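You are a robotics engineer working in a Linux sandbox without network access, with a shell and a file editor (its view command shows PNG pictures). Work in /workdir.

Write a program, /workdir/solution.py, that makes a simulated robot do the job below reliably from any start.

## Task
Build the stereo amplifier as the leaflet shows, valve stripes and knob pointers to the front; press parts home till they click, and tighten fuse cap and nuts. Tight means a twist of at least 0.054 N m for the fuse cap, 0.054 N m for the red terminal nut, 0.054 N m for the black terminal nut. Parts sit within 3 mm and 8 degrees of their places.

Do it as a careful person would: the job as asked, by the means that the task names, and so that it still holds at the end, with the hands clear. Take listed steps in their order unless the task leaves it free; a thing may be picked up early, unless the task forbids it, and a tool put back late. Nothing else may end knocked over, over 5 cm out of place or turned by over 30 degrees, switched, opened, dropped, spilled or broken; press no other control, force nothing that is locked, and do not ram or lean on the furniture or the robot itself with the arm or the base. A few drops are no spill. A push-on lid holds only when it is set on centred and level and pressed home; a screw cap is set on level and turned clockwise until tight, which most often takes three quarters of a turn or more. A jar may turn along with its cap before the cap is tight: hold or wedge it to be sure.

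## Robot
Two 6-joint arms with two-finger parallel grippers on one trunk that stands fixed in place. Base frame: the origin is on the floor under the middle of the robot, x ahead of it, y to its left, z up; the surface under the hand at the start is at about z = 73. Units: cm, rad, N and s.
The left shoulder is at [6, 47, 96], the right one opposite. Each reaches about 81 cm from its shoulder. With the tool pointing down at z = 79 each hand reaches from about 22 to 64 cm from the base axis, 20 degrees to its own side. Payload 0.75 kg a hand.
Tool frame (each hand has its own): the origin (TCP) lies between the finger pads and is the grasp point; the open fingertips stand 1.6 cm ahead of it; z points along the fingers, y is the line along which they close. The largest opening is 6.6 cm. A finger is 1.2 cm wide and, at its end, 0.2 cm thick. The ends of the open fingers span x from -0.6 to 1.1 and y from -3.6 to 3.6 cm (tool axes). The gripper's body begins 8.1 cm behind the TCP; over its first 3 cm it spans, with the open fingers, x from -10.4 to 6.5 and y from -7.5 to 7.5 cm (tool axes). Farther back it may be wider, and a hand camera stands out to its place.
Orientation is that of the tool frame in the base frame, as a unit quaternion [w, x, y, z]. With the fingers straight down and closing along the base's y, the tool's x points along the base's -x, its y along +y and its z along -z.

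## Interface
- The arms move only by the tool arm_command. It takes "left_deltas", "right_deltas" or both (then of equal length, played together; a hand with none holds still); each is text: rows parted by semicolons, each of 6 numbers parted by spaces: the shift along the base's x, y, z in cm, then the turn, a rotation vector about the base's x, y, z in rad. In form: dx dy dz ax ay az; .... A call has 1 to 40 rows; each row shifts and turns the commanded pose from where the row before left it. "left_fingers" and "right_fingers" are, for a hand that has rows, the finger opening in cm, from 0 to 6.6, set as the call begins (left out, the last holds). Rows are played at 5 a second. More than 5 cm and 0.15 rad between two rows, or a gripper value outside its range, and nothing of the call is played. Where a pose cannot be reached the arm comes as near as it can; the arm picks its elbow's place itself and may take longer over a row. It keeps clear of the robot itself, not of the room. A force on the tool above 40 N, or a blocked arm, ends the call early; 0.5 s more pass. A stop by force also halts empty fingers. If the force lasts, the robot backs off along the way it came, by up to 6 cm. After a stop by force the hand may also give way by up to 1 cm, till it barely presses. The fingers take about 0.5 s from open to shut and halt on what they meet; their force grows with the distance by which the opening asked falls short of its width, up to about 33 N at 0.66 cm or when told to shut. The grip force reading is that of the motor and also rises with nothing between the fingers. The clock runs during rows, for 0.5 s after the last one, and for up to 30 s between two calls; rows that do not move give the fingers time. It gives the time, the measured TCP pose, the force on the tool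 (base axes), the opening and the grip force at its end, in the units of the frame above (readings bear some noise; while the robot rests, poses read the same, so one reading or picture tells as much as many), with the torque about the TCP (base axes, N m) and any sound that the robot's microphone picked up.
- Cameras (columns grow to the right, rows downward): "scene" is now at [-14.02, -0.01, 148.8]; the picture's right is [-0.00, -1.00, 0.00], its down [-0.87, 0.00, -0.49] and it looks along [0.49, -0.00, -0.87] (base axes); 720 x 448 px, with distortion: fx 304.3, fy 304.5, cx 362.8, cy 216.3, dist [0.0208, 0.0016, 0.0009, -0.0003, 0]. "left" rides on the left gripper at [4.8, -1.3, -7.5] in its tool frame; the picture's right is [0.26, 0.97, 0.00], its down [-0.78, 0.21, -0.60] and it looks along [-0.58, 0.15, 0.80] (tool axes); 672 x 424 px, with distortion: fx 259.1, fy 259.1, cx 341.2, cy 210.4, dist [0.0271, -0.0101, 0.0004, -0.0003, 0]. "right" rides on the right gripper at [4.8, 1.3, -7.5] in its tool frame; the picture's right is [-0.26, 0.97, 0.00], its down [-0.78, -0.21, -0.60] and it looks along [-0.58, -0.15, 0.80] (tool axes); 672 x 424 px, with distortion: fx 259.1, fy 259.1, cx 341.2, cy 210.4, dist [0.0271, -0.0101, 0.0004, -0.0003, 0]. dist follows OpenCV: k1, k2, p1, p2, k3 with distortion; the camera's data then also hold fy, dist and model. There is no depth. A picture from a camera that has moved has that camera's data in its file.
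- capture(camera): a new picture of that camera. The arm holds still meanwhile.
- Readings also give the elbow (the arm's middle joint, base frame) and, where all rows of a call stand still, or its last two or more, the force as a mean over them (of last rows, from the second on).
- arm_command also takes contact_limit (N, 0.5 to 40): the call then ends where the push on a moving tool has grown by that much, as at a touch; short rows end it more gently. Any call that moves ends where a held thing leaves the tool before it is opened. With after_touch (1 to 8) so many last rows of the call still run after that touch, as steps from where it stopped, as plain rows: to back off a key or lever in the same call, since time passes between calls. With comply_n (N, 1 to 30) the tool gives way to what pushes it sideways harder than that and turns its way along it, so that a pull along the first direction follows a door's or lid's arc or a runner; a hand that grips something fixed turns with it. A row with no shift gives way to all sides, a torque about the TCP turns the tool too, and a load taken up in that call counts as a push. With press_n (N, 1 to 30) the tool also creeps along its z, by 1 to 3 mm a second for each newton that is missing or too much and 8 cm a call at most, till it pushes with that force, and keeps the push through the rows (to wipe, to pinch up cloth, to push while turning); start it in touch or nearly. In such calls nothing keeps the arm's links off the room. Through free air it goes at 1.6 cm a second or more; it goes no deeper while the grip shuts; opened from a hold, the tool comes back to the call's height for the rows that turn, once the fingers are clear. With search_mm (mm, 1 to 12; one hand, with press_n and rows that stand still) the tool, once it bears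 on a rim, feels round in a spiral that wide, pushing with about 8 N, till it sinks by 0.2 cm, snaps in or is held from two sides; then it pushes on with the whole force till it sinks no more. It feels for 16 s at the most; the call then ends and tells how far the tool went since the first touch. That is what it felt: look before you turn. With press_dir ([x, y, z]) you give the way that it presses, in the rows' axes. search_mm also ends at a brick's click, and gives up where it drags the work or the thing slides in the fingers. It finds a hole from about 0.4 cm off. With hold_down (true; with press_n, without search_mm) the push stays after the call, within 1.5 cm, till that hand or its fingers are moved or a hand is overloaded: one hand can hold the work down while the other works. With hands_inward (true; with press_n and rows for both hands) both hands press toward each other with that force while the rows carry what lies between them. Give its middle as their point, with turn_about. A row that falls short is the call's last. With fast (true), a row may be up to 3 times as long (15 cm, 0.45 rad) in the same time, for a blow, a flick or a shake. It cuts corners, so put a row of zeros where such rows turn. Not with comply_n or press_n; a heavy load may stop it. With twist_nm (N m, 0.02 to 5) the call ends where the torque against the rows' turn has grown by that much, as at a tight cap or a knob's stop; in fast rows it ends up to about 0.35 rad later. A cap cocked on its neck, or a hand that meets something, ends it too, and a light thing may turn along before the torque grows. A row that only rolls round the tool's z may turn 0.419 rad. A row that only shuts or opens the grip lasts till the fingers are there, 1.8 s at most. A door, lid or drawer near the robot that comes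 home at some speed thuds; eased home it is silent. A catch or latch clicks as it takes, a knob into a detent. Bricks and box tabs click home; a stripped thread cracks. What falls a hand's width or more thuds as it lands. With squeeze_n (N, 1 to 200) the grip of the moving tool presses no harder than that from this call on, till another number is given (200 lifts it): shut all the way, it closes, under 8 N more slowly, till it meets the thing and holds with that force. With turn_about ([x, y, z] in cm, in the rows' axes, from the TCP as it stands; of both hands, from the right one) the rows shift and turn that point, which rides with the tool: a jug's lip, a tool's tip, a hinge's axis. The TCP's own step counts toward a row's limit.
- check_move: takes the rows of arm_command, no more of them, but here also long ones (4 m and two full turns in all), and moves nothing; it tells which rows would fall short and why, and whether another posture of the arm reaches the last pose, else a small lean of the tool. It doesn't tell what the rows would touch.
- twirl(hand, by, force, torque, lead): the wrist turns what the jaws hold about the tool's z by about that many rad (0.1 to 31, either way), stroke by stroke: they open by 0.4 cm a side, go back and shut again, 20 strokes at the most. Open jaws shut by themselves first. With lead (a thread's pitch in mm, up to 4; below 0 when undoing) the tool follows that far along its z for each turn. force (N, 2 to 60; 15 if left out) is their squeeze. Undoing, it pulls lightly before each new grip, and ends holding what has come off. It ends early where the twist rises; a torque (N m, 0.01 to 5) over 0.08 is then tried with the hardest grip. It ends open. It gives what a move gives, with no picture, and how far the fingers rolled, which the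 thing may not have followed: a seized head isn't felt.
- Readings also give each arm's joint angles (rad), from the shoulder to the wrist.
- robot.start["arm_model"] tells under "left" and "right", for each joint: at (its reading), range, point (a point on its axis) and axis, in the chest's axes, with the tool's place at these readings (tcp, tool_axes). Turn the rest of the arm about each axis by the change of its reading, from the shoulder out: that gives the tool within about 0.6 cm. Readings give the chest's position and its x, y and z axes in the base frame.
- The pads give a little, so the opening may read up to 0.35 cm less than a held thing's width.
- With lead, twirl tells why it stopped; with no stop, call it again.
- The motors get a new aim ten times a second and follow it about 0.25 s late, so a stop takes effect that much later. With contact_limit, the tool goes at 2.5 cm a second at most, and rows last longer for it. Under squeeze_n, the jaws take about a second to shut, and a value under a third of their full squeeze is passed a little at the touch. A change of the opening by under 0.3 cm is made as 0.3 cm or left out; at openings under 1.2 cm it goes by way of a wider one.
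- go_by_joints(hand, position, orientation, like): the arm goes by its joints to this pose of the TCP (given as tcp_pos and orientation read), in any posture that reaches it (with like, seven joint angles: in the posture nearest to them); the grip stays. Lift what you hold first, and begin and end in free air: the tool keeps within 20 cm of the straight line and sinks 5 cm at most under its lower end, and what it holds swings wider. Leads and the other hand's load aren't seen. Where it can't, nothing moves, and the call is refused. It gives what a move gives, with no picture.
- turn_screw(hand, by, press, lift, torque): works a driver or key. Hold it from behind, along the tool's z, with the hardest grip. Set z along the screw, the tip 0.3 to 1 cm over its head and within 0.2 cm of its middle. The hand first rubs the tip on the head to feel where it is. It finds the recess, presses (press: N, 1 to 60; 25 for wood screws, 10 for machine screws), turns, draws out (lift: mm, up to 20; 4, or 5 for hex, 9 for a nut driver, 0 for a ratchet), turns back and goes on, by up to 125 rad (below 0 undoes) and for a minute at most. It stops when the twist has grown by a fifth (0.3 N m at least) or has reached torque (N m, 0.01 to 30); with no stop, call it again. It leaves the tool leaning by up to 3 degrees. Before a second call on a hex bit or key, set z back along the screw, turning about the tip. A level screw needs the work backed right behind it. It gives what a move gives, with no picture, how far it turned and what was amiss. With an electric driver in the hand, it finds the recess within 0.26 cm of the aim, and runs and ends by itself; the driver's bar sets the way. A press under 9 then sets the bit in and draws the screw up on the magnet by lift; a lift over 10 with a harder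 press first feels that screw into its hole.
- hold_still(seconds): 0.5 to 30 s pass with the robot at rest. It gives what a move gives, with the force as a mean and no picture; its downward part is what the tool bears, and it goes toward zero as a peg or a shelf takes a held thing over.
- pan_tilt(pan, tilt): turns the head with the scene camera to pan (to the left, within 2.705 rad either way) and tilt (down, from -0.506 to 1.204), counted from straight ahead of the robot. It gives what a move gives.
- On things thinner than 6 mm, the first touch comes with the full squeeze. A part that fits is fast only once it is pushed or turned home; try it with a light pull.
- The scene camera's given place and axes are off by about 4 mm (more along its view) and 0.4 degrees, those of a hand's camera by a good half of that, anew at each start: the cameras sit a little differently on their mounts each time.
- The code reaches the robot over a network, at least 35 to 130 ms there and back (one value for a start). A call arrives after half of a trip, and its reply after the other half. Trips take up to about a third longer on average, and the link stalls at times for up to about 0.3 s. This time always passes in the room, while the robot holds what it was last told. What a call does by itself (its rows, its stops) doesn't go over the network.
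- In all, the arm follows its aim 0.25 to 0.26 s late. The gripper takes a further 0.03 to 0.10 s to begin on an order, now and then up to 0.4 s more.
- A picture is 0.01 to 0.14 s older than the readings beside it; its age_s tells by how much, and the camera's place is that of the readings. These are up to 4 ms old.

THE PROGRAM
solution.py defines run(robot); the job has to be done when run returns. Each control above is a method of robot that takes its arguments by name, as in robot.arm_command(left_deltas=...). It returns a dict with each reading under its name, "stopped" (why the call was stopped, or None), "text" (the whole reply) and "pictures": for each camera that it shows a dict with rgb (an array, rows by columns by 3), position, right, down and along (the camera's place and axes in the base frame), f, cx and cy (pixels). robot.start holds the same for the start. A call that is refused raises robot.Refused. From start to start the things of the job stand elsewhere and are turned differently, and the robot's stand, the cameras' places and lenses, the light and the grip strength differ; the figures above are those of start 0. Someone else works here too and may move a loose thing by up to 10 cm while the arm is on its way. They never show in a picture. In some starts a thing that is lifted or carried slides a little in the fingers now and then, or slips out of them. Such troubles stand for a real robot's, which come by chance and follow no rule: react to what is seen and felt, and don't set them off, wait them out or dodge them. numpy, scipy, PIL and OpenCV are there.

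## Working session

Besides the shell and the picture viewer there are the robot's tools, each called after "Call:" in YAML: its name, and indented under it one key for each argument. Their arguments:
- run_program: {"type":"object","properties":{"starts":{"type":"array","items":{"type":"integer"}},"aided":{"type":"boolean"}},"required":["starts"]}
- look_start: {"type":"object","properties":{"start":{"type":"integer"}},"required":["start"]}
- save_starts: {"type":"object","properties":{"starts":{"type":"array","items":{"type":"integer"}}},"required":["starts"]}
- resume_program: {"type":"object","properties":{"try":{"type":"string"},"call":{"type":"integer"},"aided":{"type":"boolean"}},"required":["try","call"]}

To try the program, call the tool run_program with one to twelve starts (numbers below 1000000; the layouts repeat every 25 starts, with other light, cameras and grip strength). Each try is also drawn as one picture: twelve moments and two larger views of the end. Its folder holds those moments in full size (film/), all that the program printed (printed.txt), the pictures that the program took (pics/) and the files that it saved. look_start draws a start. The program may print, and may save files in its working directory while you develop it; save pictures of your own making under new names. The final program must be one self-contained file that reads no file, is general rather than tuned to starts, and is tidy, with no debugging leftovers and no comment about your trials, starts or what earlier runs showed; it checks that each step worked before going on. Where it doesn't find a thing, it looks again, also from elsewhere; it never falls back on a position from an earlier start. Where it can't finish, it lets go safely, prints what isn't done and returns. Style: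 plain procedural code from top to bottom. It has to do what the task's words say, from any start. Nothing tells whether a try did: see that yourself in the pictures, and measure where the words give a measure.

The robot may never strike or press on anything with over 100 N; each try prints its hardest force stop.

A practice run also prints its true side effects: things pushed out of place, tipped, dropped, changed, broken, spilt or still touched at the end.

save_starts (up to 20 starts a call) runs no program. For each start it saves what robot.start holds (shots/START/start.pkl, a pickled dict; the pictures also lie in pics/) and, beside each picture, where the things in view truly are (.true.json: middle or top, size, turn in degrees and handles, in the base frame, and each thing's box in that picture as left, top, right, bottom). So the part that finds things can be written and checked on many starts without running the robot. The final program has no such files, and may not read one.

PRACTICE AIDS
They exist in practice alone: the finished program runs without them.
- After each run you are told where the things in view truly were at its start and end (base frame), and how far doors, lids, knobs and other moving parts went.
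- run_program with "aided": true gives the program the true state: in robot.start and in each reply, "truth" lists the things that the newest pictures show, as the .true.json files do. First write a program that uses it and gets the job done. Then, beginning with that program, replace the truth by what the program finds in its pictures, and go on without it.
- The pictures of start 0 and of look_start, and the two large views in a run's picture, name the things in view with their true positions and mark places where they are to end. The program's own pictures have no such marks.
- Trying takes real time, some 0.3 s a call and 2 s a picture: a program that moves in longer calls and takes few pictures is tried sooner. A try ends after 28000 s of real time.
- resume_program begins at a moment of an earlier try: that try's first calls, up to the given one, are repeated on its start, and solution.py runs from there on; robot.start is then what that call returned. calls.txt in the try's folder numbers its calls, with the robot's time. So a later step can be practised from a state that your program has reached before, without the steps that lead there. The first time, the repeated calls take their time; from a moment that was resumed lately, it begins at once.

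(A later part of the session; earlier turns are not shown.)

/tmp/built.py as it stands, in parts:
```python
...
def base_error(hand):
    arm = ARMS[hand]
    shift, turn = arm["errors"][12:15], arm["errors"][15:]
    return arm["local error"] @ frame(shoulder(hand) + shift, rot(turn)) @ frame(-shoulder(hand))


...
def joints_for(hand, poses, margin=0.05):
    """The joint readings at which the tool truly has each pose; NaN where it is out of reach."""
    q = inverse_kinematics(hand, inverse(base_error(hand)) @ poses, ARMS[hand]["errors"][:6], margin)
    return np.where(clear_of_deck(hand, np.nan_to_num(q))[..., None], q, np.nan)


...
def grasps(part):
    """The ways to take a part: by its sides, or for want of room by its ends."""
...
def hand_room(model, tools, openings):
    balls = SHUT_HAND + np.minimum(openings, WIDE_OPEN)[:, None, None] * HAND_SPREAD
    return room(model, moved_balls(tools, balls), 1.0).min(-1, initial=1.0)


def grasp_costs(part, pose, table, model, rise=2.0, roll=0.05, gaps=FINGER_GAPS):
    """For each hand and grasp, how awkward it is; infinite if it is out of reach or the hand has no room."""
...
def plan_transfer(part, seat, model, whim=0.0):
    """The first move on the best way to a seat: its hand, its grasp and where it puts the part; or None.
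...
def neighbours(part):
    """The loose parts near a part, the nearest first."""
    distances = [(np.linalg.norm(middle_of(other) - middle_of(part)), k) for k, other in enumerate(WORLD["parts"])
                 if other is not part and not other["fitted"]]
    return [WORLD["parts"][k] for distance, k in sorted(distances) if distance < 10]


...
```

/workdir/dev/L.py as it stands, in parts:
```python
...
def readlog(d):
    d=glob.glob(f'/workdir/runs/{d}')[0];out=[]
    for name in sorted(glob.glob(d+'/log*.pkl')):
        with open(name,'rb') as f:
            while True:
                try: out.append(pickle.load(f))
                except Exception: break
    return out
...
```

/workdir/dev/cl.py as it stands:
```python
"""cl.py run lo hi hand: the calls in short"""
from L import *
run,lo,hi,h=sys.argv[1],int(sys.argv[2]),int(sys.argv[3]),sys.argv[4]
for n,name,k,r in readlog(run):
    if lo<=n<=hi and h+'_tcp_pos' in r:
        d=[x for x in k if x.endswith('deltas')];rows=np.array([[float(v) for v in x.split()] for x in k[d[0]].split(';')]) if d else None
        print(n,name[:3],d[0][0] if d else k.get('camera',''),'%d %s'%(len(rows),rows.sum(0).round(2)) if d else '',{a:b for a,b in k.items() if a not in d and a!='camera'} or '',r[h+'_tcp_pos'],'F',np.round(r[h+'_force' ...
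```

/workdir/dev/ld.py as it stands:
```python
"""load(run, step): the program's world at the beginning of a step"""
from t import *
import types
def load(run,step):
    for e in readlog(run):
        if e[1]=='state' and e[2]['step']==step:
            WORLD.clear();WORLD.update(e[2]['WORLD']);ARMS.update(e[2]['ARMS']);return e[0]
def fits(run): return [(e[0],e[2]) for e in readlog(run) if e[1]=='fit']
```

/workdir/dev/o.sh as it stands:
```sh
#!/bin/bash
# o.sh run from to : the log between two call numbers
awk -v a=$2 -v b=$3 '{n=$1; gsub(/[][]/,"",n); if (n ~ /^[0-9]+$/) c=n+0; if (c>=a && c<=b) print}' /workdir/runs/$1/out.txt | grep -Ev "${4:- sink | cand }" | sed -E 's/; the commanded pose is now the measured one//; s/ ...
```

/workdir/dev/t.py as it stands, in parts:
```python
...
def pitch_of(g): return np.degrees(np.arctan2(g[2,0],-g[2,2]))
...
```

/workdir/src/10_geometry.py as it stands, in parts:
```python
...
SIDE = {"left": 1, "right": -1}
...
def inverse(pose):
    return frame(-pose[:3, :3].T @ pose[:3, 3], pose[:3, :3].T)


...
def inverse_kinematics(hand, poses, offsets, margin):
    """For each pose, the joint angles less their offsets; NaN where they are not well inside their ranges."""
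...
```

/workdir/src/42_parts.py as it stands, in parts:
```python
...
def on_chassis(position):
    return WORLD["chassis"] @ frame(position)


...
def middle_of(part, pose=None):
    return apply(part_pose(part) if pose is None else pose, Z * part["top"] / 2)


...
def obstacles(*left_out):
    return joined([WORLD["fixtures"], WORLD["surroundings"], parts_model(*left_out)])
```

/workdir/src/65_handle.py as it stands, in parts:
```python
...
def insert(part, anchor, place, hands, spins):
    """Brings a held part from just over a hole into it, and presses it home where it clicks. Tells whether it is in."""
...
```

```bash
cd /workdir; grep -n "dice\|whim" src/*.py; dev/o.sh 029_start10 135 200 ' cand ' | head -60
```

```text
src/50_arms.py:55:    WORLD.update(robot=robot, parts=[], unseen=[], clicks=0, dice=np.random.default_rng(0))
src/60_plan.py:107:def plan_transfer(part, seat, model, whim=0.0):
src/60_plan.py:109:    Without a seat, the part is just moved aside. Some whim varies the choice after a failure."""
src/60_plan.py:114:    here += WORLD["dice"].uniform(0, whim, here.shape[:2])[..., None]
src/80_job.py:36:def bring_on(part, seat, whim):
src/80_job.py:42:            move = move or plan_transfer(dict(part, symmetry=len(SPINS)), hole, model, whim)
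src/80_job.py:43:    move = move or plan_transfer(part, on_chassis(seat), model, whim)
src/80_job.py:50:            move = plan_transfer(other, None, obstacles(other), whim) if inspect(other) else None
    135 sink [0.6 0.4 -1.3] [0.5 -0.2 -0.1] 6 F [0 2 6]
    136 sink [1.0 0.6 -1.3] [0.6 -0.3 -0.1] 9 F [1 2 9]
  139 held [138, 139] [0.57 0.56] d [-0.1 -0.1 0.3] [-0 0 -0] [0.50]
  139 misfit [0.10 -0.09 0.01] True True False
  150 inspect [147, 150] [0.46 0.52] d [-0.4 -0.0 5.2] [1 -1 45] [0.64 inf] [-6.4 0.0 2.1] t2 TRUE [-6.3 0.0 1.6] yaw -135.0 tilt 0
  150 SEATED False [0.7 4.3 1.6] TRUE [-6.3 0.0 1.6] yaw -135.0 tilt 0
  150 plan left pitch 15 h 2.6 w 0.6 to [-6.4 -0.0 0.1]
  152 before [152] [0.68] d [0.4 0.5 -0.0] [0 0 0] [0.53]
    158 hover [-0.1 0.0 0.3] [0.3 0.2 0.0] 0 F [0 -1 0]
  159 grip [-0.01 -0.01 0.03] 0.47
   [160] ['stopped in row 2 (left hand): the held thing left the tool']
  171 inspect [169, 171] [0.69 0.67] d [-1.1 -4.5 -51.8] [-3 3 -0] [0.59 inf] [-6.5 -0.1 1.7] t4 TRUE [-6.4 0.0 1.6] yaw -141.0 tilt 0
  171 SEATED False [2.8 0.5 3.9] TRUE [-6.4 0.0 1.6] yaw -141.0 tilt 0
== fuse cap 0 171 t 342.7 cpu 23
  176 inspect [174, 176] [0.54 0.71] d [-0.4 0.2 -0.2] [0 0 0] [0.64 10.70] [-7.8 -22.5 -4.2] t90 
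  178 inspect [174, 176, 178] [0.54 0.71 0.05] d [-0.0 0.0 -0.1] [-0 -0 0] [0.62 16.81] [-7.8 -22.5 -4.2] t89 
  178 plan right pitch -53 h 1.4 w 1.94 to [-6.4 -0.0 1.0]
  180 before [180] [0.25] d [0.2 -0.0 0.0] [-0 -0 -0] [0.73]
    188 hover [0.2 0.5 0.5] [0.3 -0.2 -0.1] 3 F [-1 -1 3]
  189 grip [-0.06 -0.04 0.02] 1.92
  193 held [193] [0.26] d [-0.2 0.1 -0.6] [-1 -1 0] [0.63]
  197 held [196, 197] [0.54 0.55] d [0.0 -0.7 0.2] [-0 -0 0] [0.61]
  200 held [199, 200] [0.53 0.54] d [0.0 0.2 -0.1] [0 0 -0] [0.62]
```

```bash
cd /workdir; dev/o.sh 029_start3 1095 1135 | head -30; echo; dev/o.sh 029_start14 940 985 | head -30
```

```text
  1096 inspect [1094, 1096] [0.43 0.55] d [0.1 0.1 -0.2] [1 -0 -0] [0.75 52.29] [7.0 13.3 3.9] t0 y-89 TRUE [7.0 13.2 3.3] yaw 91.0 tilt 0
  1096 SEATED True [0.3 1.7 0.6] TRUE [7.0 13.2 3.3] yaw 91.0 tilt 0
== smoothing capacitor -7 1096 t 2040.5 cpu 81
  1100 inspect [1098, 1100] [0.42 0.63] d [0.7 -0.2 -0.0] [0 -0 0] [0.52 29.89] [-13.2 14.3 -3.7] t90 TRUE [-13.2 14.2 -3.7] yaw -78.0 tilt 90
  1100 plan left pitch 90 h 4.0 w 2.92 to [-8.6 22.1 -3.7]
  1102 before [1102] [0.25] d [-0.2 -0.3 -0.0] [0 -0 0] [0.50]
    1108 hover [0.0 0.7 0.4] [-0.1 -0.0 0.4] 3 F [2 -1 3]
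  1109 grip [-0.02 0.07 0.04] 2.86
  1113 held [1113] [0.21] d [-0.1 -0.4 0.3] [0 -0 1] [0.68]
   [1114] ['stopped in row 5 (left hand): the held thing left the tool']
  1116 put failed
  1126 inspect [1124, 1126] [0.59 0.61] d [-3.6 1.6 1.4] [0 -0 1] [0.05 0.80] [-7.7 24.8 -1.6] t90 TRUE [-13.1 18.4 -3.7] yaw 100.0 tilt 90

  948 inspect [945, 948] [0.73 0.55] d [-57.1 5.2 -1.2] [16 178 0] [0.58 26.40] [1.2 29.7 -3.8] t89 TRUE [1.2 29.7 -3.7] yaw -95.0 tilt 90
  948 plan left pitch -90 h 4.0 w 2.92 to [-0.7 31.1 -3.7]
  950 before [950] [0.58] d [-0.9 -0.2 0.0] [-0 -0 0] [0.32]
    956 hover [-0.6 0.2 -0.9] [-0.1 0.2 -0.3] 4 F [1 1 4]
  957 grip [-0.07 -0.01 -0.09] 2.86
   [960] ['stopped in row 5 (left hand): the held thing left the tool']
  972 inspect [970, 972] [0.45 0.50] d [2.7 -5.0 -36.7] [-1 -2 -1] [0.60 6.62] [1.5 29.3 -3.7] t89 TRUE [1.5 29.3 -3.7] yaw -96.0 tilt 90
  974 inspect [970, 972, 974] [0.45 0.50 0.66] d [0.1 -0.0 0.0] [-0 0 -0] [0.60 17.74] [1.5 29.3 -3.7] t89 TRUE [1.5 29.3 -3.7] yaw -96.0 tilt 90
  974 plan left pitch -90 h 2.8 w 2.92 to [-0.7 31.1 -3.7]
  976 before [976] [0.47] d [-0.3 0.0 -0.0] [0 0 -0] [0.41]
    982 hover [0.3 -0.6 0.4] [0.1 0.7 -0.2] 3 F [-3 1 3]
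  983 grip [0.03 0.06 0.04] 2.86
```

```bash
cd /workdir/dev; python cl.py 029_start10 157 163 left; python cl.py 029_start3 1108 1118 left;  python cl.py 029_start14 956 962 left; cd ..; dev/o.sh 029_start3 1126 1200 | head -30; grep -c "left the tool" runs/02*/out.txt | grep -v ":0"
```

```text
157 arm l 2 [ 0.01  0.35 -0.2   0.    0.    0.  ]  [32.56, 10.1, 83.39] F [ 2. -2.  2.] T [0.15, 0.12, -0.06] 2.15 
158 arm l 2 [-0.04  0.11  0.25  0.    0.    0.  ]  [32.51, 10.23, 83.32] F [ 0. -1.  0.] T [-0.04, -0.08, 0.02] 2.15 
159 arm l 4 [0. 0. 0. 0. 0. 0.] {'squeeze_n': 200, 'left_fingers': 0.0} [32.51, 10.25, 83.29] F [ 3. -5.  3.] T [0.12, 0.17, -0.05] 0.47 
160 arm l 2 [ 0.28 -0.18  0.55  0.    0.    0.  ]  [32.55, 10.28, 83.52] F [ 3. -4.  1.] T [0.16, 0.15, -0.04] 0.0 STOP
161 arm l 5 [ 0.25 -0.21  3.38 -0.01 -0.02  0.  ]  [32.48, 10.35, 85.46] F [ 0.  0. -5.] T [-0.16, -0.18, 0.01] 0.0 
162 arm l 5 [-0.13  0.16  2.57  0.01  0.01  0.  ]  [32.47, 10.39, 88.05] F [ 1. -0. -5.] T [-0.18, -0.14, 0.07] 0.0 
163 arm l 3 [-0.22  0.19 -1.04  0.02  0.02 -0.  ]  [32.46, 10.38, 88.06] F [ 1. -3.  0.] T [0.07, 0.01, 0.01] 0.0 
1108 arm l 2 [-0.07 -0.03 -0.22  0.    0.    0.  ]  [26.0, 24.75, 76.6] F [ 2. -1.  3.] T [0.16, 0.15, 0.03] 4.46 
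1109 arm l 4 [0. 0. 0. 0. 0. 0.] {'squeeze_n': 200, 'left_fingers': 0.0} [26.0, 24.77, 76.59] F [1. 2. 7.] T [-0.03, -0.02, 0.02] 2.86 
1110 arm l 3 [ 0.6  -0.4   0.62  0.    0.    0.  ]  [26.07, 24.75, 76.79] F [-4.  4. -0.] T [-0.16, -0.14, 0.0] 2.86 
1111 arm l 3 [ 0.07 -0.42  1.    0.    0.    0.  ]  [25.93, 24.72, 77.02] F [-0.  2. -6.] T [-0.13, -0.16, -0.08] 2.86 
1112 arm l 5 [ 0.02  0.03  2.91  0.   -0.   -0.  ]  [25.96, 24.69, 79.82] F [-1.  1. -7.] T [-0.17, -0.14, -0.03] 2.86 
1114 arm l 15 [ 5.08 11.56 -2.55 -0.01 -0.01  0.83]  [28.7, 27.69, 84.84] F [-2. -0. -1.] T [-0.08, -0.08, 0.01] 0.0 STOP
1115 arm l 5 [ 0.24 -0.19  3.61 -0.01 -0.01  0.  ]  [28.7, 27.72, 87.65] F [-0.  1. -5.] T [-0.15, -0.1, -0.03] 0.0 
1116 arm l 8 [  2.34   8.31 -10.47   0.     0.01   0.56]  [31.46, 35.49, 78.52] F [ 0. -1.  4.] T [0.04, 0.21, 0.02] 0.0 
1117 arm l 3 [0. 0. 0. 0. 0. 0.] {'left_fingers': 4.42} [31.42, 35.53, 78.43] F [ 1. -2.  3.] T [0.04, 0.08, -0.01] 4.48 
1118 arm l 3 [ 0.61 -0.29  0.64  0.    0.    0.  ]  [31.62, 35.5, 78.68] F [-4.  1.  1.] T [-0.04, -0.2, -0.05] 4.48 
956 arm l 2 [-0.01 -0.06 -0.2   0.    0.    0.  ]  [40.87, 39.85, 76.52] F [1. 1. 4.] T [0.09, 0.21, -0.09] 4.39 
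957 arm l 4 [0. 0. 0. 0. 0. 0.] {'squeeze_n': 200, 'left_fingers': 0.0} [40.89, 39.84, 76.52] F [-1.  1.  3.] T [-0.03, -0.22, 0.0] 2.86 
958 arm l 3 [ 0.62 -0.1   0.57  0.    0.    0.  ]  [41.11, 39.73, 76.81] F [-6.  2.  1.] T [-0.08, -0.24, 0.02] 2.86 
959 arm l 4 [0.39 0.19 1.4  0.   0.   0.  ]  [40.96, 39.93, 77.11] F [-1. -0. -6.] T [0.02, -0.2, -0.03] 2.86 
960 arm l 5 [-0.03 -0.19  3.08 -0.   -0.   -0.01]  [41.02, 39.89, 80.1] F [ 0.  0. -1.] T [-0.02, -0.06, 0.03] 0.0 STOP
961 arm l 2 [0. 0. 0. 0. 0. 0.]  [41.02, 39.89, 80.1] F [-0. -0.  0.] T [-0.06, -0.07, 0.01] 0.0 
962 arm l 3 [0. 0. 0. 0. 0. 0.] {'left_fingers': 4.42} [41.03, 39.8, 80.09] F [ 0. -0. -1.] T [0.05, 0.02, -0.07] 4.42 
  1126 inspect [1124, 1126] [0.59 0.61] d [-3.6 1.6 1.4] [0 -0 1] [0.05 0.80] [-7.7 24.8 -1.6] t90 TRUE [-13.1 18.4 -3.7] yaw 100.0 tilt 90
  1139 SEARCH 6 views reach 14 missing []
  1143 inspect [1141, 1143] [0.22 0.71] d [-56.8 -10.5 0.8] [-1 -0 -180] [0.65 33.97] [-13.0 18.4 -3.7] t90 TRUE [-13.1 18.4 -3.7] yaw 100.0 tilt 90
  1143 plan left pitch 90 h 4.0 w 2.92 to [-8.6 22.1 -3.7]
  1145 before [1145] [0.37] d [-0.0 -0.5 -0.1] [0 -0 0] [0.49]
    1153 hover [-0.1 -0.0 0.7] [0.1 -0.1 0.2] 4 F [1 -0 4]
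  1154 grip [0.01 -0.00 0.07] 2.87
  1159 held [1159] [0.35] d [-0.1 0.2 0.1] [0 -0 -0] [0.63]
  1161 held [1161] [0.68] d [-0.4 0.2 -0.3] [0 -0 -0] [0.53]
  1183 inspect [1180, 1183] [0.62 0.77] d [0.8 -1.2 0.2] [-0 0 0] [0.64 34.21] [-6.9 24.5 -3.7] t90 TRUE [-6.9 24.5 -3.7] yaw 151.0 tilt 90
  1183 plan left pitch 45 h 3.6 w 2.92 to [-7.2 24.6 -5.2]
  1185 before [1185] [0.50] d [0.2 0.6 0.2] [0 -0 -0] [0.71]
    1191 hover [-0.0 -0.1 -0.4] [-0.3 -0.2 0.4] 4 F [-5 0 4]
  1192 grip [-0.02 -0.00 -0.03] 2.86
  1196 held [1196] [0.35] d [-0.2 -0.2 0.3] [-0 0 0] [0.77]
  1198 held [1198] [0.37] d [-0.1 -0.3 -0.5] [-0 -0 0] [0.64]
runs/020_start19/out.txt:1
runs/021_start6/out.txt:1
runs/021_start9/out.txt:1
runs/029_start10/out.txt:1
runs/029_start14/out.txt:1
runs/029_start3/out.txt:1
```

```bash
cd /workdir; dev/o.sh 029_start3 660 745 | head -70
```

```text
    663 hover [-0.1 -0.2 0.1] [-0.0 -0.1 -0.4] 3 F [1 1 3]
  664 grip [-0.01 0.02 0.01] 2.86
  668 held [668] [0.74] d [-0.7 0.0 1.1] [-1 0 1] [0.61]
  672 held [671, 672] [0.71 0.60] d [-0.1 0.2 -1.1] [-0 -0 -0] [0.55]
  675 held [674, 675] [0.68 0.62] d [-0.1 0.0 0.1] [-0 -0 0] [0.58]
    679 hover [0.2 -0.3 12.9] [-0.0 -0.5 -0.2] 3 F [0 -1 4]
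  689 held [688, 689] [0.60 0.65] d [0.1 0.1 0.1] [0 -0 0] [0.49]
  689 misfit [0.06 0.45 0.01] True True False
    690 push [-0.5 -0.3 2.4] [0.2 0.2 -0.1] 9 F [1 -3 9]
   [691] ['heard: snap']
    691 push [-0.4 -0.3 1.1] [0.1 0.1 0.1] 19 F [4 -6 20]
  694 held [693, 694] [0.56 0.64] d [0.1 -0.4 0.4] [-1 -0 0] [0.53]
  694 misfit [0.09 0.13 0.02] False True True
  704 inspect [702, 704] [0.69 0.52] d [-0.2 1.2 -0.3] [1 2 5] [0.56 25.42] [-6.0 -9.8 1.4] t2 y-85 TRUE [-6.0 -9.8 1.4] yaw -89.0 tilt 0
  706 top left -15.00
    715 push [0.9 0.0 2.8] [-0.0 -0.3 -0.3] 9 F [-1 0 8]
    716 push [1.0 0.1 2.9] [0.1 -0.3 -0.4] 15 F [-0 -0 15]
  725 inspect [723, 725] [0.70 0.53] d [-0.9 -0.4 -0.1] [-2 2 2] [0.56 24.90] [-6.1 -9.8 1.3] t4 y-83 TRUE [-6.0 -9.8 1.4] yaw -89.0 tilt 0
  725 SEATED True [1.4 0.9 7.9] TRUE [-6.0 -9.8 1.4] yaw -89.0 tilt 0
  725 plan right pitch -15 h 0.8 w 2.86 to [-6.0 -9.8 0.2]
  727 before [727] [0.68] d [1.3 -0.0 0.0] [0 0 -0] [0.58]
    732 hover [-0.6 -1.0 -0.3] [0.0 0.1 -0.1] 3 F [1 1 3]
  733 grip [-0.12 0.02 -0.00] 2.86
   [737] ['heard: pop']
  741 held [741] [0.70] d [-0.2 -0.1 -1.1] [-1 -1 -1] [0.47]
  745 held [744, 745] [0.63 0.71] d [-0.1 -0.2 1.4] [2 -2 -0] [0.51]
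```

```bash
cd /workdir; cat > dev/se.py <<'E'
"""seated: estimate against truth"""
import sys,glob,re,collections,numpy as np
S=collections.defaultdict(list);nums=lambda s:[float(x) for x in re.findall(r'-?[\d.]+',s)]
for f in sorted(sum((glob.glob(f'/workdir/runs/{g}/out.txt') for g in sys.argv[1:]),[])):
    for l in open(f):
        if l.startswith('=='): name=re.match(r'== ([a-z ]+)',l)[1].strip()
        if 'SEATED' in l and 'TRUE' in l and 'None' not in l:
            v=nums(l);S[name].append((f.split('/')[3],'True' in l,*v))
for k,v in S.items():
    a=np.array([x[2:] for x in v if x[1] or 'fuse' in k]);ye=np.abs((a[:,7]+90+90)%180-90)*any(w in k for w in('knob','valve','transf'))*('shield' not in k)
    print(k[:14].ljust(14),len(a),'est xy',np.sort(a[:,1])[-3:],'z',np.sort(a[:,2])[-3:],'ang',np.sort(a[:,3])[-3:],'| true z',np.unique(a[:,6]),'yaw',np.sort(ye)[-4:],'tilt',np.sort(a[:,8])[-4:])
E
python dev/se.py '02[5-9]*'; dev/o.sh 029_start13 480 530 | head -40
```

```text
pointer knob   25 est xy [0.8 1.1 1.4] z [1.5 1.7 1.7] ang [4.5 6.8 7.9] | true z [1.4] yaw [2. 3. 3. 3.] tilt [0. 0. 0. 0.]
small driver v 26 est xy [0.6 0.7 0.7] z [1.3 1.4 1.5] ang [4.3 4.3 4.7] | true z [3.1 3.2] yaw [2. 3. 3. 4.] tilt [4. 4. 4. 4.]
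output valve   23 est xy [0.5 0.7 0.9] z [1.5 1.5 1.5] ang [1.3 1.4 1.5] | true z [4.8] yaw [1. 1. 1. 2.] tilt [0. 0. 0. 0.]
rectifier valv 13 est xy [0.4 0.5 0.7] z [0.8 1.  1.1] ang [1.2 1.6 2.3] | true z [5.3] yaw [1. 1. 1. 2.] tilt [0. 0. 0. 0.]
cartridge fuse 11 est xy [1.6 1.8 2.8] z [-1.   0.5  4.3] ang [3.9 3.9 4. ] | true z [1.6] yaw [0. 0. 0. 0.] tilt [0. 0. 0. 0.]
fuse cap       10 est xy [0.7 0.9 0.9] z [0.4 0.5 0.6] ang [1.7 2.2 2.4] | true z [2.4] yaw [0. 0. 0. 0.] tilt [0. 0. 0. 0.]
red terminal n 10 est xy [0.5 0.6 0.6] z [1.2 1.2 1.4] ang [1.5 1.6 2.2] | true z [1.6] yaw [0. 0. 0. 0.] tilt [0. 0. 0. 0.]
black terminal 10 est xy [0.7 0.7 0.8] z [1.1 1.1 1.4] ang [1.7 2.4 2.7] | true z [1.6] yaw [0. 0. 0. 0.] tilt [0. 0. 0. 0.]
output transfo 19 est xy [0.5 0.5 0.5] z [1.8 1.8 1.8] ang [0.9 0.9 1. ] | true z [3.3] yaw [1. 1. 1. 1.] tilt [0. 0. 0. 0.]
smoothing capa 20 est xy [0.5 1.  1. ] z [-0.   0.1  0.3] ang [0.6 0.8 0.9] | true z [2.9] yaw [0. 0. 0. 0.] tilt [0. 0. 0. 0.]
valve shield   18 est xy [0.3 0.3 0.6] z [0.5 0.5 0.5] ang [0.2 0.2 0.2] | true z [3.2] yaw [0. 0. 0. 0.] tilt [0. 0. 0. 0.]
pilot lamp jew 1 est xy [0.9] z [-0.6] ang [2.4] | true z [1.2] yaw [0.] tilt [0.]
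  481 inspect [479, 481] [0.68 0.66] d [0.5 0.3 -5.0] [1 -1 -0] [0.64 inf] [-1.8 15.0 1.6] t1 TRUE [-1.8 15.0 1.6] yaw 66.0 tilt 0
  481 SEATED True [0.2 0.7 1.0] TRUE [-1.8 15.0 1.6] yaw 66.0 tilt 0
== black terminal nut 15 481 t 965.5 cpu 37
  486 inspect [484, 486] [0.06 0.60] d [-0.2 0.1 0.2] [1 -0 -0] [0.52 7.61] [-22.3 -33.8 -5.4] t178 TRUE [-22.3 -33.8 -5.4] yaw -129.0 tilt 180
  489 inspect [484, 486, 489] [0.06 0.60 0.53] d [-0.0 -0.2 -0.3] [1 -1 -0] [0.53 15.67] [-22.3 -33.8 -5.4] t179 TRUE [-22.3 -33.8 -5.4] yaw -129.0 tilt 180
  489 no plan
  493 inspect [491, 493] [0.04 0.63] d [0.1 0.2 0.1] [-2 0 0] [0.53 9.98] [-22.2 -33.8 -5.4] t178 TRUE [-22.3 -33.8 -5.4] yaw -129.0 tilt 180
  496 inspect [491, 493, 496] [0.04 0.63 0.60] d [-0.1 -0.1 0.1] [1 -1 0] [0.55 22.16] [-22.2 -33.8 -5.4] t179 TRUE [-22.3 -33.8 -5.4] yaw -129.0 tilt 180
  496 no plan
  500 inspect [498, 500] [0.03 0.60] d [-0.0 0.1 -0.1] [0 -0 1] [0.53 6.45] [-22.2 -33.8 -5.4] t179 TRUE [-22.3 -33.8 -5.4] yaw -129.0 tilt 180
  503 inspect [498, 500, 503] [0.03 0.60 0.58] d [-0.0 -0.1 -0.1] [0 1 -0] [0.53 15.91] [-22.3 -33.8 -5.4] t179 TRUE [-22.3 -33.8 -5.4] yaw -129.0 tilt 180
  503 no plan
  507 inspect [505, 507] [0.01 0.60] d [0.0 0.1 0.1] [-1 0 0] [0.52 5.59] [-22.3 -33.8 -5.4] t179 TRUE [-22.3 -33.8 -5.4] yaw -129.0 tilt 180
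  510 inspect [505, 507, 510] [0.01 0.60 0.59] d [-0.0 -0.1 -0.0] [1 -0 0] [0.54 15.05] [-22.2 -33.8 -5.4] t180 TRUE [-22.3 -33.8 -5.4] yaw -129.0 tilt 180
  510 no plan
  514 inspect [512, 514] [0.06 0.62] d [-0.1 0.3 0.4] [-2 0 0] [0.54 7.36] [-22.3 -33.8 -5.4] t178 TRUE [-22.3 -33.8 -5.4] yaw -129.0 tilt 180
  517 inspect [512, 514, 517] [0.06 0.62 0.53] d [-0.0 -0.2 -0.2] [2 -1 0] [0.53 16.49] [-22.3 -33.8 -5.4] t179 TRUE [-22.3 -33.8 -5.4] yaw -129.0 tilt 180
  517 plan right pitch -150 h 1.4 w 1.76 to [-16.7 -26.8 -4.3]
  520 before [520] [0.57] d [0.1 0.0 -0.1] [0 0 -0] [0.67]
    528 hover [0.7 0.0 0.8] [-0.2 -0.5 -0.1] 8 F [5 5 7]
   [529] MOVED black terminal nut [26.1, -33.8, 73.8] 180 -> [25.6, -33.7, 73.8] 180
  529 grip [-0.02 0.07 0.08] 1.62
```

```bash
cd /workdir; dev/o.sh 029_start16 345 366 | cut -c1-130; echo;  dev/o.sh 029_start4 1335 1356 | cut -c1-130; echo;  dev/o.sh 029_start5 990 1012 | cut -c1-130;echo;  dev/o.sh 029_start5 1305 1324 | cut -c1-130
```

```text
    353 hover [0.3 0.1 0.6] [-0.3 0.9 -0.3] 2 F [4 0 1]
  354 grip [0.05 0.00 0.04] 1.65
  358 held [358] [0.43] d [0.9 0.3 0.1] [3 -5 0] [0.70]
  362 held [361, 362] [0.60 0.52] d [0.1 -0.5 0.7] [0 -0 -0] [0.71]
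  362 put failed
  363 held [363] [0.60] d [-0.2 1.1 -1.2] [-0 -0 0] [0.75]
  365 held [365] [0.43] d [-0.0 -0.1 0.0] [0 -0 0] [0.67]

    1337 hover [0.2 -0.2 6.9] [-0.0 0.2 -0.2] 1 F [7 8 2]
    1342 push [-1.0 0.0 6.2] [-0.1 0.3 -0.1] 10 F [-4 -7 10]
   [1343] ['the right : [-0.14, -0.22, -0.27]', 'stopped in row 5 (right hand): sank']
    1344 feel [-2.6 -3.5 4.5] [-2.0 1.5 -0.0] 5 F [4 6 6]
  1349 held [1348, 1349] [0.49 0.66] d [1.6 2.7 0.6] [9 -6 0] [0.70]
  1349 misfit [0.06 0.49 0.14] True True False
  1354 held [1353, 1354] [0.58 0.69] d [-0.0 -0.0 0.1] [0 -0 -0] [0.64]
  1354 put failed
  1355 held [1355] [0.57] d [-0.0 0.1 0.3] [0 -0 -0] [0.66]

    999 hover [0.1 0.2 0.6] [0.5 1.0 0.1] 4 F [-4 3 4]
  1000 grip [-0.02 -0.01 0.06] 5.18
  1005 held [1005] [0.54] d [0.0 0.0 0.0] [0 0 0] [0.25]
  1007 held [1007] [0.16] d [0.0 0.0 0.0] [0 0 0] [0.25]
  1010 put failed
  1011 held [1011] [0.16] d [-0.3 -0.8 -11.3] [-1 1 0] [0.61]

    1306 push [-0.3 -0.8 4.8] [-0.0 0.2 0.0] 10 F [5 10 11]
  1310 held [1309, 1310] [0.52 0.59] d [0.2 0.4 0.0] [0 -0 0] [0.60]
  1310 misfit [0.06 0.50 0.01] True True False
    1311 push [-0.3 -0.6 5.0] [0.2 -0.1 0.0] 9 F [2 2 9]
    1312 push [-1.1 -4.0 2.9] [-0.6 0.4 0.4] 16 F [0 1 16]
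  1315 held [1314, 1315] [0.52 0.57] d [1.1 3.7 0.9] [11 -3 0] [0.62]
  1315 misfit [0.05 0.38 0.20] False True False
  1322 held [1321, 1322] [0.61 0.56] d [-0.1 -0.3 -0.1] [-0 0 0] [0.62]
  1322 put failed
  1323 held [1323] [0.60] d [0.1 0.4 -0.3] [-0 0 0] [0.66]
```

```bash
cd /workdir/dev; cat ../src/10_geometry.py | sed -n 55,105p; cat > /tmp/a.py <<'E'
import sys;sys.path.insert(0,'/workdir/dev')
from ld import *
lg=readlog('029_start13')
F=[(e[0],e[2]) for e in lg if e[1]=='fit']
S={e[2]['step']:e[2] for e in lg if e[1]=='state'}
pickle.dump((F,S),open('/tmp/s13.pkl','wb'))
E
python /tmp/a.py; cat > /tmp/b.py <<'E'
import sys;sys.path.insert(0,'/workdir/dev')
from ld import *
F,S=pickle.load(open('/tmp/s13.pkl','rb'))
for step,n in ((4,489),(4,517)):
    WORLD.clear();WORLD.update(S[step]['WORLD']);ARMS.update(S[step]['ARMS'])
    for h in SIDE: ARMS[h]['local error']=np.eye(4)
    f=[d for k,d in F if k==n][0];p=WORLD['parts'][f['index']];p['pose']=f['pose']
    print(p['pose'][:3,3],[(o['name'],(middle_of(o)-middle_of(p)).round(1)) for o in neighbours(p)])
    t=grasps(p);tools=p['pose']@t['tool']
    w=(np.abs(tools[...,2,1])<.55)&(tools[...,2,2]<-.3)
    h='right'
    ik=np.isfinite(inverse_kinematics(h,inverse(base_error(h))@tools,ARMS[h]['errors'][:6],.1)[...,0])&w
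    dk=np.isfinite(joints_for(h,tools,.1)[...,0])&w
    sp=hand_room(obstacles(p),tools.reshape(-1,4,4),np.full(tools.size//16,1.76+.6)).reshape(w.shape)
    c=grasp_costs(p,p['pose'],t,obstacles(p),roll=.55)
    for r in range(len(w)):
        if w[r].any(): print(round(pitch_of(t['tool'][r,0])),t['width'][r],w[r].sum(),ik[r].sum(),dk[r].sum(),(dk[r]&(sp[r]>-.05)).sum(),sp[r][dk[r]].max(initial=-9).round(2),c[:,r].min())
    print(plan_transfer(p,on_chassis(STEPS[step][1]),obstacles(p)) is not None)
E
python /tmp/b.py; cd ..; dev/o.sh 029_start13 529 680 | grep -E "plan|grip|inspect|hover|SEAT|MOVED" | cut -c1-150
```

```text
    """The pose shifted by step[:3] and turned about its own origin by step[3:]."""
    return frame(pose[:3, 3] + step[:3], rot(step[3:]) @ pose[:3, :3])


def difference(goal, pose):
    """The step that nudges pose to goal."""
    return np.r_[goal[:3, 3] - pose[:3, 3], rotvec(goal[:3, :3] @ pose[:3, :3].T)]


def shoulder(hand):
    return np.array([6.0, 47.0 * SIDE[hand], 96.0])


def arm_chain(hand, q):
    """Tool pose, and a point and the direction of each joint's axis."""
    side = SIDE[hand]
    upper = rot(-side * q[0] * Z) @ rot(q[1] * Y)
    lower = upper @ rot((q[2] - np.pi / 2) * Y)
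    rolled = lower @ rot(-side * q[3] * X)
    flange = rolled @ rot(q[4] * Y) @ rot(-side * q[5] * X)
    base = shoulder(hand)
    elbow = base + upper @ UPPER_ARM
    wrist = elbow + FOREARM * lower[:, 0]
    tool = frame(wrist + WRIST_TO_TCP * flange[:, 0], flange @ FLANGE_TO_TOOL)
    points = np.array([base, base, elbow, wrist, wrist, wrist])
    axes = np.array([-side * Z, upper[:, 1], upper[:, 1], -side * lower[:, 0],
                     rolled[:, 1], -side * flange[:, 0]])
    return tool, points, axes


def tool_pose(hand, q):
    return arm_chain(hand, q)[0]


def inverse_kinematics(hand, poses, offsets, margin):
    """For each pose, the joint angles less their offsets; NaN where they are not well inside their ranges."""
    side, upper = SIDE[hand], math.hypot(*UPPER_ARM)
    x, y, z = np.moveaxis(poses[..., :3, 3] - WRIST_TO_TCP * poses[..., :3, 2] - shoulder(hand), -1, 0)
    out, heading = np.hypot(x, y), np.arctan2(y, x)
    reach = np.hypot(out, z)
    lift = np.arctan2(z, out) + np.arccos(
        np.clip((upper ** 2 + reach ** 2 - FOREARM ** 2) / (2 * upper * reach), -1, 1))
    dip = np.arctan2(upper * np.sin(lift) - z, out - upper * np.cos(lift))
    lean = math.atan2(UPPER_ARM[2], UPPER_ARM[0]) - lift
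    a, b, c = np.moveaxis(poses[..., :3, :3] @ FLANGE_TO_TOOL.T, (-2, -1), (0, 1))
    a, b = np.cos(heading) * a + np.sin(heading) * b, np.cos(heading) * b - np.sin(heading) * a
    a, c = np.cos(dip) * a - np.sin(dip) * c, np.cos(dip) * c + np.sin(dip) * a
    q = np.stack([-side * heading, lean, dip - lean + np.pi / 2, -side * np.arctan2(b[0], -c[0]),
                  np.arccos(np.clip(a[0], -1, 1)), -side * np.arctan2(a[1], a[2])], -1) - offsets
    fine = np.all((q > JOINT_LOW + margin) & (q < JOINT_HIGH - margin), -1) & (reach > 19) & (out > 14)
    return np.where(fine[..., None], q, np.nan)
[ 25.494 -34.558  74.563] []
180 1.76 24 23 13 11 0.1 2.8993752
115 1.76 24 5 3 0 -1.33 inf
127 1.76 24 8 4 0 -0.09 inf
135 1.76 24 8 5 0 -0.08 inf
150 1.76 24 13 7 1 -0.05 5.8466144
-115 1.76 24 19 11 0 -3.66 inf
-127 1.76 24 18 11 0 -1.52 inf
-135 1.76 24 18 11 0 -0.1 inf
-150 1.76 24 18 11 0 -0.07 inf
False
[ 25.491 -34.549  74.577] []
180 1.76 24 22 13 11 0.11 2.7619097
115 1.76 24 5 3 0 -1.53 inf
127 1.76 24 8 5 0 -0.07 inf
135 1.76 24 8 5 0 -0.07 inf
150 1.76 24 14 7 7 -0.03 4.566239
-115 1.76 24 19 11 0 -3.59 inf
-127 1.76 24 18 11 0 -1.45 inf
-135 1.76 24 18 11 0 -0.08 inf
-150 1.76 24 18 11 2 -0.05 4.1309657
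True
   [529] MOVED black terminal nut [26.1, -33.8, 73.8] 180 -> [25.6, -33.7, 73.8] 180
  529 grip [-0.02 0.07 0.08] 1.62
  554 inspect [551, 554] [0.54 0.52] d [-0.8 2.8 0.5] [0 0 -0] [0.59 13.27] [-16.4 -27.2 -4.4] t90 TRUE [-16.4 -27.3 -4.4] yaw 30.0 tilt 90
  556 inspect [551, 554, 556] [0.54 0.52 0.50] d [0.0 -0.0 0.1] [-0 -0 -1] [0.60 21.33] [-16.4 -27.2 -4.4] t90 TRUE [-16.4 -27.3 -4.4] yaw 30.0 tilt 9
  556 plan right pitch -60 h 0.9 w 1.76 to [-6.4 15.0 0.7]
    563 hover [0.1 -0.2 0.4] [-0.4 0.7 -0.7] 4 F [-6 -2 4]
  564 grip [-0.00 -0.00 0.04] 1.62
    579 hover [0.6 0.5 11.3] [0.4 -0.5 0.0] 4 F [-4 -9 5]
  599 inspect [597, 599] [0.61 0.74] d [-0.6 -0.4 0.0] [-1 2 -120] [0.67 22.46] [-6.4 15.0 2.1] t1 TRUE [-6.4 15.0 2.1] yaw 67.0 tilt 0
    606 hover [0.0 -0.3 0.2] [0.3 0.3 -0.1] 3 F [-7 6 1]
   [623] MOVED output transformer [45.1, 42.2, 76.9] 23 -> [45.1, 42.5, 76.9] 23
   [627] MOVED black terminal nut [42.0, 15.0, 81.3] 0 -> [42.0, 15.0, 81.0] 0
```

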